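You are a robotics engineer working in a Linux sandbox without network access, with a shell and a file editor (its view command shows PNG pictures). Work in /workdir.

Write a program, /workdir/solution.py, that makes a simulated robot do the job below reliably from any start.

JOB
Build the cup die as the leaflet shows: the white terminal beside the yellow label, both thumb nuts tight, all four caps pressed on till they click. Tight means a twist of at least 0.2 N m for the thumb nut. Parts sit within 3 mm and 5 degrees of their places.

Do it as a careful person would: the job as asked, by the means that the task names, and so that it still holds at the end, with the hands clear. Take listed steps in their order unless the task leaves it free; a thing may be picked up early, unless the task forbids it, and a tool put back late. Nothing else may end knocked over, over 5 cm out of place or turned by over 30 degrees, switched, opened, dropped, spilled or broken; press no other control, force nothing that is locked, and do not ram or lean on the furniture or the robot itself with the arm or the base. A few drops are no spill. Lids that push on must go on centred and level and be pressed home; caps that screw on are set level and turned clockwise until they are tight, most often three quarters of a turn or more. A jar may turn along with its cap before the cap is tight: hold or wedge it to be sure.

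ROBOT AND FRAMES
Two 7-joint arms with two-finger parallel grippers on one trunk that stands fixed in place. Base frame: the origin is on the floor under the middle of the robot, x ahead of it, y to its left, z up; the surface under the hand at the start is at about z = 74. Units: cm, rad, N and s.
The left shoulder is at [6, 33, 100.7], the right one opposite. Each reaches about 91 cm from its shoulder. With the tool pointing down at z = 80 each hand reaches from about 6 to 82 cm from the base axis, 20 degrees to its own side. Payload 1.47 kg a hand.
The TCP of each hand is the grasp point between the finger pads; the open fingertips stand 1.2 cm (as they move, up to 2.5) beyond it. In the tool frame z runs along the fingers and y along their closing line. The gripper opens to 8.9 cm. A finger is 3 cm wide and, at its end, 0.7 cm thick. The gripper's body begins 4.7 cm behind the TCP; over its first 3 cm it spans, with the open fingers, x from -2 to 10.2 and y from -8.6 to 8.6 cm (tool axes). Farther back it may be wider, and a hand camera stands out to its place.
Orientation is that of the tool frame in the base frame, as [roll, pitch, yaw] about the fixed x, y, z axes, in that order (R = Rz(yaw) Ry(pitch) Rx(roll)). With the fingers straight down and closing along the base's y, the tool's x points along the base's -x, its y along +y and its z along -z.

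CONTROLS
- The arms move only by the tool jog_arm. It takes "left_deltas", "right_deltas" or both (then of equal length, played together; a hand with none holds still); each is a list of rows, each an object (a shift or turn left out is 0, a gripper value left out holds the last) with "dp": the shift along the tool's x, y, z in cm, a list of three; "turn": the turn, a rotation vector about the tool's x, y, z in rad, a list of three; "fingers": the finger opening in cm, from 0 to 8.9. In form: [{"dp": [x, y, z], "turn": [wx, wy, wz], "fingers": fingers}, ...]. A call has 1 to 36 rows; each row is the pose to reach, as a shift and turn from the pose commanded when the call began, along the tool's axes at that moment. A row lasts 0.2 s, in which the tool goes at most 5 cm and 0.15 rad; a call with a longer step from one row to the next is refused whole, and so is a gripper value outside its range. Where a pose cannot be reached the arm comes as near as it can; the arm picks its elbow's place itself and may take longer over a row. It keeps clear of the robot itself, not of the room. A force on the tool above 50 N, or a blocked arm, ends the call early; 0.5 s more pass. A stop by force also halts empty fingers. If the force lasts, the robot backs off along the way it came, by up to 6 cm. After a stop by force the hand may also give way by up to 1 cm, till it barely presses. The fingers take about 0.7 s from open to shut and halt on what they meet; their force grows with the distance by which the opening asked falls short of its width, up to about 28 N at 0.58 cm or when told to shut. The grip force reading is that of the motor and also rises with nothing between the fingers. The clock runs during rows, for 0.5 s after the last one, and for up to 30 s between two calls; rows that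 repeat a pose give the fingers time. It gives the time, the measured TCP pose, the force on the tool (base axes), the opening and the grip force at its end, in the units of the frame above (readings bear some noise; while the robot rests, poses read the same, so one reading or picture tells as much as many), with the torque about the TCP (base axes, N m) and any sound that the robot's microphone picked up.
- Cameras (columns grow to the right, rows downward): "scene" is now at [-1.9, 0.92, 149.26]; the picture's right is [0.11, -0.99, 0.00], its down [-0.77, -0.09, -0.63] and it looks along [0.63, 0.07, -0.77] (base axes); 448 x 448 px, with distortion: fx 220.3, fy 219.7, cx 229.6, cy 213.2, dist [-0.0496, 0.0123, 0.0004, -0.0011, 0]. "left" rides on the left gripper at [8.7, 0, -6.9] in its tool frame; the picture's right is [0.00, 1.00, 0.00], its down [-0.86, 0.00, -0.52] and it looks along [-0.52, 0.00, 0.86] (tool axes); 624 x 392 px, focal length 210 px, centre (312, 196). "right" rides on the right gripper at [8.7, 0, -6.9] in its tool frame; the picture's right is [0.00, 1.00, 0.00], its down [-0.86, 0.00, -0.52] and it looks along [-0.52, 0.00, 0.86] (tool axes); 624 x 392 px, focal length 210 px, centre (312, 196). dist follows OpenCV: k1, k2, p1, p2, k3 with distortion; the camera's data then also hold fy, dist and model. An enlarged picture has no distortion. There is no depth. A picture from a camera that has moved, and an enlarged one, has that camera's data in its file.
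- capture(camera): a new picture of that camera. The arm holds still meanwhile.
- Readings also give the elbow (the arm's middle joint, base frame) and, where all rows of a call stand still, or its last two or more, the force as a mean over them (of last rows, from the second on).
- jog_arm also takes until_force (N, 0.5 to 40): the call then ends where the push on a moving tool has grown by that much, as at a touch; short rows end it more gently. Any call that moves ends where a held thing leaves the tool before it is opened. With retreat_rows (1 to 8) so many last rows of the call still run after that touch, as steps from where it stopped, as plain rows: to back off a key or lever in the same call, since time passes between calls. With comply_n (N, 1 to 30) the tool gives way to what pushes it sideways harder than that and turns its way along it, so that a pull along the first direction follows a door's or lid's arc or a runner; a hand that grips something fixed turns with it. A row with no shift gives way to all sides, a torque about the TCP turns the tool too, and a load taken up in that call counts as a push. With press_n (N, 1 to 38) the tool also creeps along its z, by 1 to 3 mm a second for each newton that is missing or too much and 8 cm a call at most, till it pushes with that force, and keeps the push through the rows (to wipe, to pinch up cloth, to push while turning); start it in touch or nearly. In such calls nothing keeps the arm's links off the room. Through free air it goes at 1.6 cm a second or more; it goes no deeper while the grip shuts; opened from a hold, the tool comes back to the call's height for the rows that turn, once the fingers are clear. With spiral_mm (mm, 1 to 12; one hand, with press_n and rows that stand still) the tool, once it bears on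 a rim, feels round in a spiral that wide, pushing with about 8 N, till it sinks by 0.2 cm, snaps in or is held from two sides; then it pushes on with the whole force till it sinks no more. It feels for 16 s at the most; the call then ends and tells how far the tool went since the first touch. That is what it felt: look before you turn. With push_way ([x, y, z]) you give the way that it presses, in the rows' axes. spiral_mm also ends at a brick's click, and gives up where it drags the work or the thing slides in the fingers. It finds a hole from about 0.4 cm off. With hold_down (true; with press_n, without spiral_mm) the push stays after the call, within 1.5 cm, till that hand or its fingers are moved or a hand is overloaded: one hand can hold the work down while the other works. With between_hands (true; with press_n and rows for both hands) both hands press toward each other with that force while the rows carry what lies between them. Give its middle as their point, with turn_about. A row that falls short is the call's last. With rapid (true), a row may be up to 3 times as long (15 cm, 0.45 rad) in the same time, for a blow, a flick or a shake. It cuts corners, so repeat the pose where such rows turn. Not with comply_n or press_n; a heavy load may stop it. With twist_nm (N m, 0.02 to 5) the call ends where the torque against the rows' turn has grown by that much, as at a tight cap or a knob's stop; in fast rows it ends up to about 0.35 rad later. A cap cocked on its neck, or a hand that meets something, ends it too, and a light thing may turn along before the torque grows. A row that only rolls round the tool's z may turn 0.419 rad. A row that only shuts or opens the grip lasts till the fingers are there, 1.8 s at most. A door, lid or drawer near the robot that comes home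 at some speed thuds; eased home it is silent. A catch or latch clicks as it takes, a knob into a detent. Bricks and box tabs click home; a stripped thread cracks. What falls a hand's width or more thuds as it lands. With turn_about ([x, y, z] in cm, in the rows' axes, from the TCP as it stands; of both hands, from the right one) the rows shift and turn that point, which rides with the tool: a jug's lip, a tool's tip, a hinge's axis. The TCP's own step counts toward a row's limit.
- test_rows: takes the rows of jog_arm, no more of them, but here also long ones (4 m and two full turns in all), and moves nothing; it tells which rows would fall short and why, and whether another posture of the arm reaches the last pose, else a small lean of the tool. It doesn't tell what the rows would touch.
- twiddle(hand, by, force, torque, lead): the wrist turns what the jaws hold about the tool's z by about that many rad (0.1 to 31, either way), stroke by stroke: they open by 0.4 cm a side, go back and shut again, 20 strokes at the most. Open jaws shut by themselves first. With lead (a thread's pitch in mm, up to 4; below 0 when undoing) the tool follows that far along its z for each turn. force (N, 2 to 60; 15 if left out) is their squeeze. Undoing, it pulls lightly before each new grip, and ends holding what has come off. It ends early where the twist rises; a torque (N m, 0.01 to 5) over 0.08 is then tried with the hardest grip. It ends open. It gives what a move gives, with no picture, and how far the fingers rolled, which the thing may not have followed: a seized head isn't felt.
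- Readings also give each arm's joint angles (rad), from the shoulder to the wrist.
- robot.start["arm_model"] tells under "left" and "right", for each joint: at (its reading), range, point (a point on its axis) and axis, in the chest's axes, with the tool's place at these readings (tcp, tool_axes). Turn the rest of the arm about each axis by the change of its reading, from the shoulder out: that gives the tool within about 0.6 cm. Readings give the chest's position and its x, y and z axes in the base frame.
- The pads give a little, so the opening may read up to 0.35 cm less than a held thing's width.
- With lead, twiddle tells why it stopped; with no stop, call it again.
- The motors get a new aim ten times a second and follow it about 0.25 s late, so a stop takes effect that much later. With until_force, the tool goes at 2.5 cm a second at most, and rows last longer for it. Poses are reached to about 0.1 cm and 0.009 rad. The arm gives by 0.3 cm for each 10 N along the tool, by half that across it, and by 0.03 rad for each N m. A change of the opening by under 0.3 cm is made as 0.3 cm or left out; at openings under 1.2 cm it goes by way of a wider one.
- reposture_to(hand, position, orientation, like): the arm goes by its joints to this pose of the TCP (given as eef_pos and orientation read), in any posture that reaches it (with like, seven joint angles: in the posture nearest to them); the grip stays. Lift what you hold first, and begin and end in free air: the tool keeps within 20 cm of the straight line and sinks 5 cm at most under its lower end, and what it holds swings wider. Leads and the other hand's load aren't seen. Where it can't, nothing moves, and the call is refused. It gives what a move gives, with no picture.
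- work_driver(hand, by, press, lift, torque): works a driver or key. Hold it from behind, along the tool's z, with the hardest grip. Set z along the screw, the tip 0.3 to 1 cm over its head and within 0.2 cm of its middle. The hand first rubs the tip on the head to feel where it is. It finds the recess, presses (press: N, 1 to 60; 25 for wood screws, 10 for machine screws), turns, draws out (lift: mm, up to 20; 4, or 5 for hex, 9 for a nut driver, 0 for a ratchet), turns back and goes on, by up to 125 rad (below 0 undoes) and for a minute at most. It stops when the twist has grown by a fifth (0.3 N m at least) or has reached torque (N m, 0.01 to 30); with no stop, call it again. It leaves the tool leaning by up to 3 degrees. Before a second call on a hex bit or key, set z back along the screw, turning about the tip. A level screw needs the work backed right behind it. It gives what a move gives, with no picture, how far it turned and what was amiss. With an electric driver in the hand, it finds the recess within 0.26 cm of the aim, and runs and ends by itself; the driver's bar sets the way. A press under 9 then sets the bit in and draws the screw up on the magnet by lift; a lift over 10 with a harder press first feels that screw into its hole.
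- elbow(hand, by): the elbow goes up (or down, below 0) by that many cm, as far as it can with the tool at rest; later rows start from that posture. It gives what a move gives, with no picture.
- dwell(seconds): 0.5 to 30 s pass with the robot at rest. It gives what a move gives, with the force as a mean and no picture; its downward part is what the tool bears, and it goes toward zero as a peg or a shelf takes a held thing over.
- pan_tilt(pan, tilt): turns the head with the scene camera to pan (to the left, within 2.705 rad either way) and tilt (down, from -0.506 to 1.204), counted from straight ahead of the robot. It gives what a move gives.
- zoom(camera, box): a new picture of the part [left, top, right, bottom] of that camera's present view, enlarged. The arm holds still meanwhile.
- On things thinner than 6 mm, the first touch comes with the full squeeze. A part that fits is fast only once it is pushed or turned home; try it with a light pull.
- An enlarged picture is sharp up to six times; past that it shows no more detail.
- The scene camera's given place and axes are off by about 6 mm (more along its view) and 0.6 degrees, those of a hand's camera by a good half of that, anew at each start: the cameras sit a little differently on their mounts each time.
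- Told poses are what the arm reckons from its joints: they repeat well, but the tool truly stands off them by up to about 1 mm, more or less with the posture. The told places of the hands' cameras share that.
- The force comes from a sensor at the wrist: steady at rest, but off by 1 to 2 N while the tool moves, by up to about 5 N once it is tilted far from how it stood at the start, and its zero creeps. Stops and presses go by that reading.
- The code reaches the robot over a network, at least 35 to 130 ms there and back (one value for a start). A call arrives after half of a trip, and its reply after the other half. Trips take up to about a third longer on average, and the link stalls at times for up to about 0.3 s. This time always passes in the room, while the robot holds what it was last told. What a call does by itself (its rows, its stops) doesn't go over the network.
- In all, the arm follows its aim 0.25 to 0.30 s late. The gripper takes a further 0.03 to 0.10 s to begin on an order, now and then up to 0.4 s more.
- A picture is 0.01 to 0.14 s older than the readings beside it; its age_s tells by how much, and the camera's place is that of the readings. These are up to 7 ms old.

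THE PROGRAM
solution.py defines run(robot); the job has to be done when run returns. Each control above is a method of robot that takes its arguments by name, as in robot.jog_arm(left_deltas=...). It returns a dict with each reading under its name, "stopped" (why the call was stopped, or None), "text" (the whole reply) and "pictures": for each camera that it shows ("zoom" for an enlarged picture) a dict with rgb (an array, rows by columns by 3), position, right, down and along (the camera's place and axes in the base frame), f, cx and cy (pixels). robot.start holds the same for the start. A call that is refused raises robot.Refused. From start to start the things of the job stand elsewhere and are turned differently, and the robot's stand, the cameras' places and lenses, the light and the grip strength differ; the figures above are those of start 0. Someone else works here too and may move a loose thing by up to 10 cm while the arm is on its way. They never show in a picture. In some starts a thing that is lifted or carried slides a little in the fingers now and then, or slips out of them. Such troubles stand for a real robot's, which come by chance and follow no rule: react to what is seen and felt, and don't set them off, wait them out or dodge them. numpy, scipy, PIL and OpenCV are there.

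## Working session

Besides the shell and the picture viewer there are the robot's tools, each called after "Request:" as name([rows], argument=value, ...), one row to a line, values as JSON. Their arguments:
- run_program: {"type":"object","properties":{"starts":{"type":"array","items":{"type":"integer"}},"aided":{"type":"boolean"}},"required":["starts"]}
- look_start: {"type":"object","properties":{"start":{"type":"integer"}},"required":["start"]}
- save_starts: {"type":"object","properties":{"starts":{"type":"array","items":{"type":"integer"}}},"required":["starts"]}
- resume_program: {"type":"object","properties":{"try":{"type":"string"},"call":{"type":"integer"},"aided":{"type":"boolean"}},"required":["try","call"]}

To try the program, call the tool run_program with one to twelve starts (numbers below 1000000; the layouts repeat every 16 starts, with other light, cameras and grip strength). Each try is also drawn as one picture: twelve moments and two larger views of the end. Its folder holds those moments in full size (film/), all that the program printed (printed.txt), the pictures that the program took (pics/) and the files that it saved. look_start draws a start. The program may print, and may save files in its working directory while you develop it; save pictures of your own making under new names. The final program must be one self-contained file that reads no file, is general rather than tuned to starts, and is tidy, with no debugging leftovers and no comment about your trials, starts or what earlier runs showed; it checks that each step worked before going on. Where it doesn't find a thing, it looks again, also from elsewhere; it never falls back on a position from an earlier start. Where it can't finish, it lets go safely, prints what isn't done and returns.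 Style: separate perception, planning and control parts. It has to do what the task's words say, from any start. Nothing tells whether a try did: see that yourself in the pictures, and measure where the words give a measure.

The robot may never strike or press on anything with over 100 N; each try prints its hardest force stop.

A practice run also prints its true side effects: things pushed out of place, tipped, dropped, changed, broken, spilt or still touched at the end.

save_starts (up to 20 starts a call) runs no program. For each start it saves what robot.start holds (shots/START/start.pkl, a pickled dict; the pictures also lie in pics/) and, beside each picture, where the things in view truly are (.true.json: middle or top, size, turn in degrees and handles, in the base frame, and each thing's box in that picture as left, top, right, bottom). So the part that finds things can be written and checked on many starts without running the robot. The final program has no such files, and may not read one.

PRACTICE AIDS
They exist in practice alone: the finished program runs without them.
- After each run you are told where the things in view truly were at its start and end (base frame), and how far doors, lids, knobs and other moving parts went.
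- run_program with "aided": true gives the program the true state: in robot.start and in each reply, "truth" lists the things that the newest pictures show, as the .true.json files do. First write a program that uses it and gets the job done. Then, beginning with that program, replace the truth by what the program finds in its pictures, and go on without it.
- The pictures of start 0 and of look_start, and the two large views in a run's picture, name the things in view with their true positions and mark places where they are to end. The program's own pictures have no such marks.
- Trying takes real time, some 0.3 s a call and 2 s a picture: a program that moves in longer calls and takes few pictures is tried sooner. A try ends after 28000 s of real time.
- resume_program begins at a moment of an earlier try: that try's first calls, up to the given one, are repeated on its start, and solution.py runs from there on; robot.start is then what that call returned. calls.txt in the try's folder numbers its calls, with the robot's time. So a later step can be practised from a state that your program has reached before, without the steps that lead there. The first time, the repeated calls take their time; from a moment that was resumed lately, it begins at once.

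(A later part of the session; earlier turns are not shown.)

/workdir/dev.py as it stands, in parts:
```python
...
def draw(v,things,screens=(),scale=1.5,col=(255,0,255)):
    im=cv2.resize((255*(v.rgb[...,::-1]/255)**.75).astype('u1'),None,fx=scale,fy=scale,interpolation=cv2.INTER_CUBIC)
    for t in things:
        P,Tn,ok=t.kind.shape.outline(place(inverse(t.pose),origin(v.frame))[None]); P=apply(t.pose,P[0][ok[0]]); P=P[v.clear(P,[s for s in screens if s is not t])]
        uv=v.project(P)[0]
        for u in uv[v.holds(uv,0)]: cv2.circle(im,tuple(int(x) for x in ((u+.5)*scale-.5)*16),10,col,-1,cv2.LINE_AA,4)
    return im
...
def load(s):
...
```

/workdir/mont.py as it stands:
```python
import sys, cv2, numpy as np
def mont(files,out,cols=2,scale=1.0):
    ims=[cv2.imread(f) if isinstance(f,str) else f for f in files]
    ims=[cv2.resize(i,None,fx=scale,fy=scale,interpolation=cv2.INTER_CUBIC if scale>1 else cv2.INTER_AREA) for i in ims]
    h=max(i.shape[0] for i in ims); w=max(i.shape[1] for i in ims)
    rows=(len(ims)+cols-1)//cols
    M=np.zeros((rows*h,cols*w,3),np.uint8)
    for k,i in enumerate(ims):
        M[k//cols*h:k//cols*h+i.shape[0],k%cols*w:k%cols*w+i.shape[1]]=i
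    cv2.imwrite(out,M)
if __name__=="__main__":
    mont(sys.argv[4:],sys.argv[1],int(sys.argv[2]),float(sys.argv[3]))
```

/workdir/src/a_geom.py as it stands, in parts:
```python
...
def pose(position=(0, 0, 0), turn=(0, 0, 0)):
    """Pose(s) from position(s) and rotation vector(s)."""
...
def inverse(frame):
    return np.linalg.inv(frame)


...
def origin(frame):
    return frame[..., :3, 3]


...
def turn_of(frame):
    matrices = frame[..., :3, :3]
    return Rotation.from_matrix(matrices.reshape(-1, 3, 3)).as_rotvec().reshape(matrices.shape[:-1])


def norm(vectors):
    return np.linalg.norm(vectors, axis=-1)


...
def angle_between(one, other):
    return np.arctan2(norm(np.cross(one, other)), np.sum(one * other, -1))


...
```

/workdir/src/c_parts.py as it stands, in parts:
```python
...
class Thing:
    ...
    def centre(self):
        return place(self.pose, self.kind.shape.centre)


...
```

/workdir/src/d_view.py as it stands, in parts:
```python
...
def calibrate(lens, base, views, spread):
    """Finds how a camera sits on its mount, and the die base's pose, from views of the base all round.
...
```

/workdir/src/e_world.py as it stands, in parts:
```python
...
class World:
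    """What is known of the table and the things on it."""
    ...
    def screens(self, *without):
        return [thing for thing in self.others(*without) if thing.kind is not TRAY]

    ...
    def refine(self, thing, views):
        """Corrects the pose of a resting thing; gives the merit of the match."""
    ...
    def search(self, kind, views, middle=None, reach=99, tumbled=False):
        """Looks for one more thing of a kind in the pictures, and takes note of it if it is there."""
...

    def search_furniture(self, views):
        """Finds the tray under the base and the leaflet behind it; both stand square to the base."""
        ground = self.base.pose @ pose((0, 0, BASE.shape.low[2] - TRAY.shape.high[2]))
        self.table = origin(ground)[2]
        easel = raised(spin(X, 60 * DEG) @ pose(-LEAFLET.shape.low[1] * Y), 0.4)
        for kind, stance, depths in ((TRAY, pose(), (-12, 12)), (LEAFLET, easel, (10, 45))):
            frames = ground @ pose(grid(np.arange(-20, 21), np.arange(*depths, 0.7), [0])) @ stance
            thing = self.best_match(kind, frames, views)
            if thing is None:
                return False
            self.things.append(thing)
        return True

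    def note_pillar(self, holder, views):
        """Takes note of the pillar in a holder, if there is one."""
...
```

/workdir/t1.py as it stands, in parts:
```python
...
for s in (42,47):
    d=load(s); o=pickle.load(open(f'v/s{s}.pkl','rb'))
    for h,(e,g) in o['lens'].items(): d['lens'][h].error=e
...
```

View /workdir/v/s42.png

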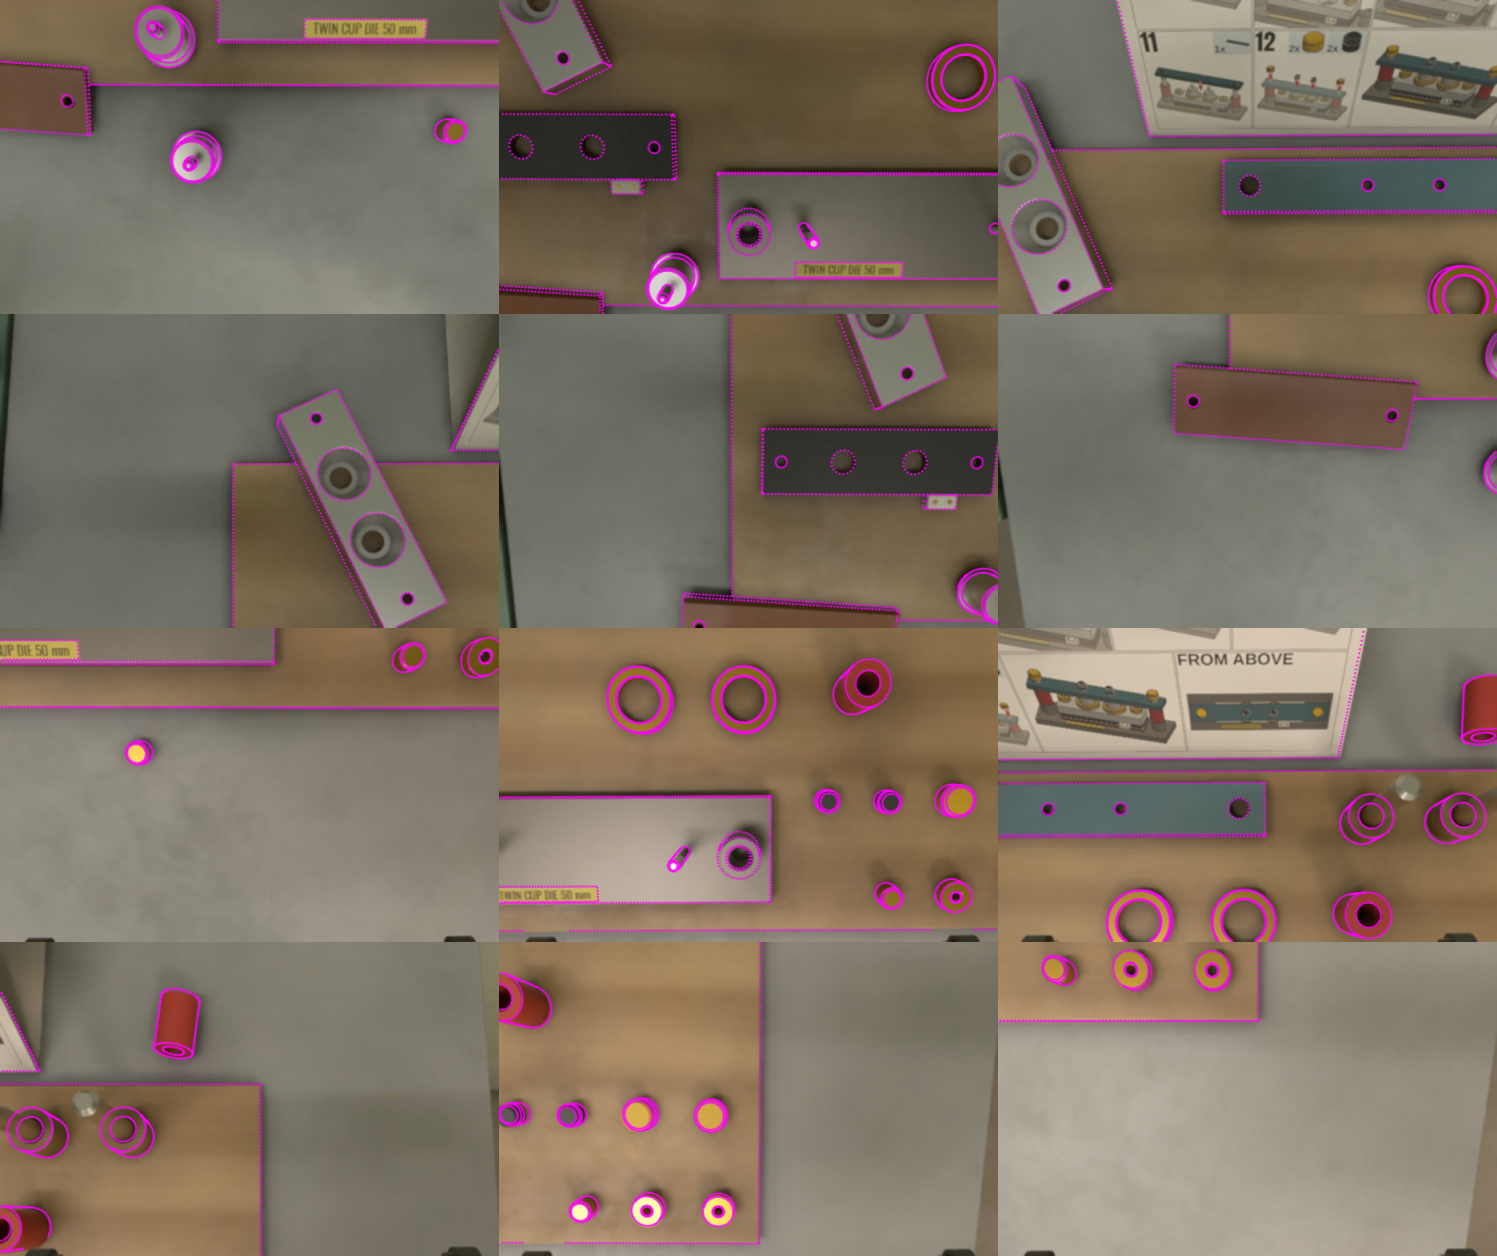

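```bash
cd /workdir && cat > t0.py <<'E'
from dev import *
for s in [int(a) for a in sys.argv[1:]]:
    d=load(s); t0=time.time(); tiles=d['tiles']; W=World()
    for v in [tiles[i] for i in (7,1,0,6,2,8)]:
        W.base=W.search(BASE,[v])
        if W.base: break
    base=W.base; print(s,'base',origin(base.pose)-d['D'],round(time.time()-t0,1))
    base.pose=pose(origin(base.pose),[0,0,turn_of(base.pose)[2]])
    for h in('right','left'):
        vs=[v for v in d['cal'] if v.lens is d['lens'][h]]
        print('  cal',round(calibrate(d['lens'][h],base,vs,.9),2),round(calibrate(d['lens'][h],base,vs,.15),2),origin(base.pose)-d['D'],origin(d['lens'][h].error))
    t0=time.time(); print('  furniture',W.search_furniture(tiles),[origin(inverse(base.pose)@t.pose) for t in W.things[1:]],round(time.time()-t0,1))
    for kind,n in((PUNCH_PLATE,1),(HEATER,1),(INSULATOR,1),(CAVITY,1),(SPRING,2),(RING,2),(PUNCH,2),(HOLDER,2),(NUT,2),(PILLAR_CAP,2),(PLUG,2),(PUNCH_CAP,2)):
        out=''; t0=time.time()
        for i in range(n):
            t=W.search(kind,tiles,tumbled=kind is SPRING)
            if t is None: out+=' | none'; continue
            if kind is HOLDER: W.note_pillar(t,tiles); t=W.things[-1]
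            tr=[x for x in d['truth'] if x['name']==t.kind.name and norm(t.centre-x['centre'])<1.5]
            out+=' | %.2f %s'%(W.refine(replace(t),tiles) if 0 else 0,('err %s'%(t.centre-tr[0]['centre']).round(2) if tr else t.centre.round(1)))
            if not kind.round: out+=' lean %.1f/%s'%(angle_between(t.pose[:3,2],Z)/DEG,tr[0]['tilt'] if tr else '?')
        print('  %-16s'%kind.name,out,'%.1fs'%(time.time()-t0))
    mont([draw(v,W.things,W.screens(),1) for v in tiles],f'v/s{s}.png',3,.8)
    pickle.dump(dict(things=[(t.kind.name,t.pose,t.loose) for t in W.things],table=W.table,lens={h:(l.error,l.grey) for h,l in d['lens'].items()}),open(f'v/s{s}.pkl','wb'))
E
(OMP_NUM_THREADS=1 python t0.py 32 38 45 > v/o1.txt 2>&1 & OMP_NUM_THREADS=1 python t0.py 35 42 47 > v/o2.txt 2>&1; wait); cat v/o1.txt v/o2.txt
```

```text
32 base [ 0.044  0.205 -0.787] 0.9
  cal 0.89 0.89 [ 0.091  0.086 -0.55 ] [0.165 0.095 0.184]
  cal 0.89 0.89 [-0.031  0.048 -0.692] [-0.223  0.022  1.385]
  furniture True [array([-0.039,  8.624, -2.957]), array([-0.042, 33.279, 10.542])] 4.4
  punch plate       | 0.00 err [ 0.04  0.07 -0.11] lean 0.2/0 1.1s
  heater plate      | 0.00 err [-0.03  0.08 -0.18] lean 1.3/0 2.3s
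  insulating plate  | 0.00 err [-0.02  0.08  0.01] lean 4.3/4 1.5s
  cavity block      | 0.00 err [-0.02  0.05 -0.24] lean 1.1/0 3.2s
  rubber spring     | 0.00 err [0.07 0.05 0.07] | 0.00 err [ 0.03  0.12 -0.03] 2.5s
  draw ring         | 0.00 err [ 0.06  0.05 -0.08] | 0.00 err [ 0.02  0.08 -0.07] 1.7s
  cup punch         | 0.00 err [ 0.01  0.08 -0.01] | 0.00 err [-0.01  0.07 -0.14] 2.4s
  pillar holder     | 0.00 err [ 0.11  0.13 -0.11] | 0.00 err [0.07 0.11 0.14] 3.9s
  thumb nut         | 0.00 [ 49.6 -28.4  76.2] | 0.00 err [0.05 0.05 0.16] 1.8s
  pillar cap        | 0.00 [ 57.5 -27.9  76.2] | 0.00 [ 57.6 -21.9  76.2] 1.5s
  ejector plug      | 0.00 err [ 0.13  0.12 -0.  ] | 0.00 err [0.01 0.05 0.11] 2.5s
  punch cap         | 0.00 err [0.09 0.08 0.03] | 0.00 [ 57.5 -16.5  76.2] 2.6s
38 base [-0.052  0.054 -0.704] 0.9
  cal 0.86 0.86 [ 0.029  0.091 -0.714] [-0.091 -0.137 -0.004]
  cal 0.88 0.88 [-0.048 -0.034 -0.745] [ 0.101 -0.114  0.016]
  furniture True [array([-0.169,  8.627, -3.072]), array([ 7.081, 34.082, 10.454])] 4.0
  punch plate       | 0.00 err [ 0.12  0.06 -0.27] lean 0.3/0 1.5s
  heater plate      | 0.00 err [-0.02 -0.02 -0.24] lean 0.6/0 3.1s
  insulating plate  | 0.00 err [-0.07  0.01 -0.24] lean 7.1/8 1.5s
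  cavity block      | 0.00 err [ 0.05 -0.06 -0.3 ] lean 0.4/0 3.3s
  rubber spring     | 0.00 err [ 0.04  0.05 -0.17] | 0.00 err [ 0.21  0.12 -0.5 ] 2.0s
  draw ring         | 0.00 err [ 0.05  0.08 -0.36] | 0.00 err [ 0.09 -0.06  0.03] 1.0s
  cup punch         | 0.00 err [ 0.06 -0.06 -0.3 ] | 0.00 err [ 0.03 -0.02  0.03] 2.2s
  pillar holder     | 0.00 err [ 0.05  0.04 -0.07] | 0.00 err [ 0.1   0.01 -0.24] 4.5s
  thumb nut         | 0.00 [ 49.6 -33.5  75.8] | 0.00 err [ 0.05  0.04 -0.07] 1.8s
  pillar cap        | 0.00 [ 57.5 -32.9  75.8] | 0.00 [ 57.5 -27.   76. ] 1.4s
  ejector plug      | 0.00 err [ 0.06 -0.01 -0.12] | 0.00 err [ 0.08 -0.01  0.01] 2.2s
  punch cap         | 0.00 err [ 0.04  0.11 -0.16] | 0.00 [ 57.5 -21.4  75.9] 2.3s
45 base [ 0.362  0.095 -0.741] 0.8
  cal 0.85 0.85 [ 0.095  0.027 -0.671] [0.05  0.102 0.299]
  cal 0.86 0.86 [ 0.01   0.075 -0.663] [ 0.149  0.088 -0.372]
  furniture True [array([ 0.021,  8.598, -3.   ]), array([-0.047, 33.414, 10.432])] 5.0
  punch plate       | 0.00 err [ 0.1  -0.01 -0.09] lean 0.6/0 1.3s
  heater plate      | 0.00 err [ 0.04  0.1  -0.07] lean 0.6/0 2.8s
  insulating plate  | 0.00 err [ 0.01  0.05 -0.16] lean 11.1/13 1.8s
  cavity block      | 0.00 err [ 0.15  0.05 -0.13] lean 6.9/7 3.9s
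  rubber spring     | 0.00 err [ 0.14  0.04 -0.33] | 0.00 err [ 0.07  0.03 -0.01] 2.6s
  draw ring         | 0.00 err [ 0.13  0.02 -0.15] | 0.00 err [ 0.08 -0.02 -0.08] 1.7s
  cup punch         | 0.00 err [0.07 0.08 0.03] | 0.00 err [0.07 0.04 0.11] 2.2s
  pillar holder     | 0.00 err [ 0.04 -0.02  0.06] | 0.00 err [ 0.05 -0.04  0.05] 4.2s
  thumb nut         | 0.00 [ 49.5 -48.4  75.9] | 0.00 err [ 0.06  0.07 -0.09] 1.9s
  pillar cap        | 0.00 [ 57.4 -47.9  75.6] | 0.00 [ 57.6 -42.1  75.8] 1.5s
  ejector plug      | 0.00 err [ 0.09  0.03 -0.16] | 0.00 err [ 0.07  0.03 -0.12] 2.8s
  punch cap         | 0.00 err [ 0.1   0.04 -0.11] | 0.00 [ 57.5 -36.4  75.9] 2.2s
35 base [-0.071 -0.002 -0.723] 0.9
  cal 0.89 0.89 [-0.034  0.011 -0.765] [-0.178 -0.012 -0.016]
  cal 0.89 0.89 [-0.031 -0.023 -0.716] [0.505 0.136 0.071]
  furniture True [array([-0.218,  8.59 , -2.853]), array([-0.119, 33.355, 10.576])] 5.0
  punch plate       | 0.00 err [-0.04  0.06 -0.02] lean 0.1/0 1.5s
  heater plate      | 0.00 err [-0.01 -0.01 -0.16] lean 0.6/0 2.4s
  insulating plate  | 0.00 err [ 0.    0.06 -0.14] lean 0.6/0 2.1s
  cavity block      | 0.00 err [-0.03 -0.06 -0.11] lean 0.6/0 6.5s
  rubber spring     | 0.00 err [-0.01  0.09 -0.02] | 0.00 err [-0.03  0.04 -0.1 ] 2.7s
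  draw ring         | 0.00 err [-0.05  0.07 -0.06] | 0.00 err [-0.05  0.05 -0.1 ] 2.1s
  cup punch         | 0.00 err [ 0.01  0.05 -0.02] | 0.00 err [-0.   -0.02 -0.  ] 2.5s
  pillar holder     | 0.00 err [-0.02  0.04  0.  ] | 0.00 err [-0.01  0.04 -0.13] 4.3s
  thumb nut         | 0.00 [ 49.5 -38.5  76. ] | 0.00 err [-0.07  0.11 -0.07] 1.8s
  pillar cap        | 0.00 [ 57.4 -37.9  76.1] | 0.00 [ 57.4 -31.9  76.1] 1.5s
  ejector plug      | 0.00 err [-0.04  0.08 -0.02] | 0.00 err [-0.06  0.09 -0.04] 2.8s
  punch cap         | 0.00 err [-0.02  0.11  0.13] | 0.00 [ 57.5 -26.4  76. ] 2.2s
42 base [ 0.134  0.053 -0.758] 0.8
  cal 0.88 0.88 [ 0.036  0.001 -0.626] [0.009 0.131 0.094]
  cal 0.89 0.89 [ 0.046  0.126 -0.656] [ 0.371 -0.222  0.044]
  furniture True [array([ 0.079,  8.487, -2.881]), array([ 0.051, 33.171, 10.57 ])] 4.5
  punch plate       | 0.00 err [ 0.01  0.1  -0.03] lean 0.6/0 1.4s
  heater plate      | 0.00 err [-0.03  0.09 -0.01] lean 0.2/0 2.1s
  insulating plate  | 0.00 err [ 0.01  0.12 -0.06] lean 17.5/18 1.4s
  cavity block      | 0.00 err [-0.02  0.11 -0.03] lean 0.4/0 2.9s
  rubber spring     | 0.00 err [0.09 0.02 0.  ] | 0.00 err [0.   0.09 0.13] 2.8s
  draw ring         | 0.00 err [ 0.04  0.02 -0.09] | 0.00 err [ 0.02  0.07 -0.12] 1.7s
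  cup punch         | 0.00 err [0.02 0.09 0.02] | 0.00 err [0.   0.1  0.04] 2.3s
  pillar holder     | 0.00 err [ 0.05  0.19 -0.18] | 0.00 err [0.   0.15 0.13] 4.0s
  thumb nut         | 0.00 [ 49.5 -48.4  75.8] | 0.00 err [ 0.02  0.06 -0.05] 1.8s
  pillar cap        | 0.00 [ 57.5 -47.9  75.7] | 0.00 [ 57.6 -42.1  75.9] 1.4s
  ejector plug      | 0.00 err [ 0.07  0.02 -0.02] | 0.00 err [ 0.04  0.02 -0.03] 2.2s
  punch cap         | 0.00 err [ 0.06 -0.05 -0.2 ] | 0.00 [ 57.6 -36.6  75.7] 2.2s
47 base [ 0.318  0.04  -0.729] 0.8
  cal 0.86 0.86 [ 0.107 -0.023 -0.8  ] [0.014 0.061 0.058]
  cal 0.88 0.89 [-0.08  -0.11  -0.712] [0.075 0.215 1.016]
  furniture True [array([-0.089,  8.632, -2.988]), array([-0.143, 33.786, 10.352])] 4.9
  punch plate       | 0.00 err [ 0.12 -0.11 -0.35] lean 0.6/0 3.2s
  heater plate      | 0.00 err [-0.07 -0.13 -0.07] lean 0.4/0 3.2s
  insulating plate  | 0.00 err [-0.08 -0.08 -0.08] lean 0.4/0 1.9s
  cavity block      | 0.00 err [-0.04 -0.15 -0.15] lean 0.5/0 4.0s
  rubber spring     | 0.00 err [ 0.13 -0.11 -0.1 ] | 0.00 err [ 0.18 -0.14 -0.06] 2.7s
  draw ring         | 0.00 err [ 0.13 -0.06 -0.28] | 0.00 err [ 0.17 -0.04 -0.23] 1.7s
  cup punch         | 0.00 err [-0.03 -0.14 -0.26] | 0.00 err [ 0.19 -0.03 -0.2 ] 2.8s
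  pillar holder     | 0.00 err [ 0.1  -0.17 -0.05] | 0.00 err [ 0.16 -0.16 -0.23] 4.7s
  thumb nut         | 0.00 [ 54.6 -33.5  76.1] | 0.00 err [ 0.08 -0.01 -0.14] 1.0s
  pillar cap        | 0.00 [ 62.6 -33.   75.9] | 0.00 [ 62.6 -27.1  76. ] 1.6s
  ejector plug      | 0.00 err [ 0.09  0.04 -0.04] | 0.00 err [-0.09 -0.03  0.1 ] 2.5s
  punch cap         | 0.00 err [ 0.09 -0.06 -0.18] | 0.00 [ 62.6 -21.6  75.9] 2.5s
```

```bash
cd /workdir && python -c "
import cv2
m=cv2.imread('v/s38.png'); h=m.shape[0]//4; w=m.shape[1]//3
from mont import mont
mont([m[:h,2*w:],m[h:2*h,:w],m[2*h:3*h,2*w:],m[3*h:,:w]],'v/a.png',2,1)"
```

```text
(no output)
```

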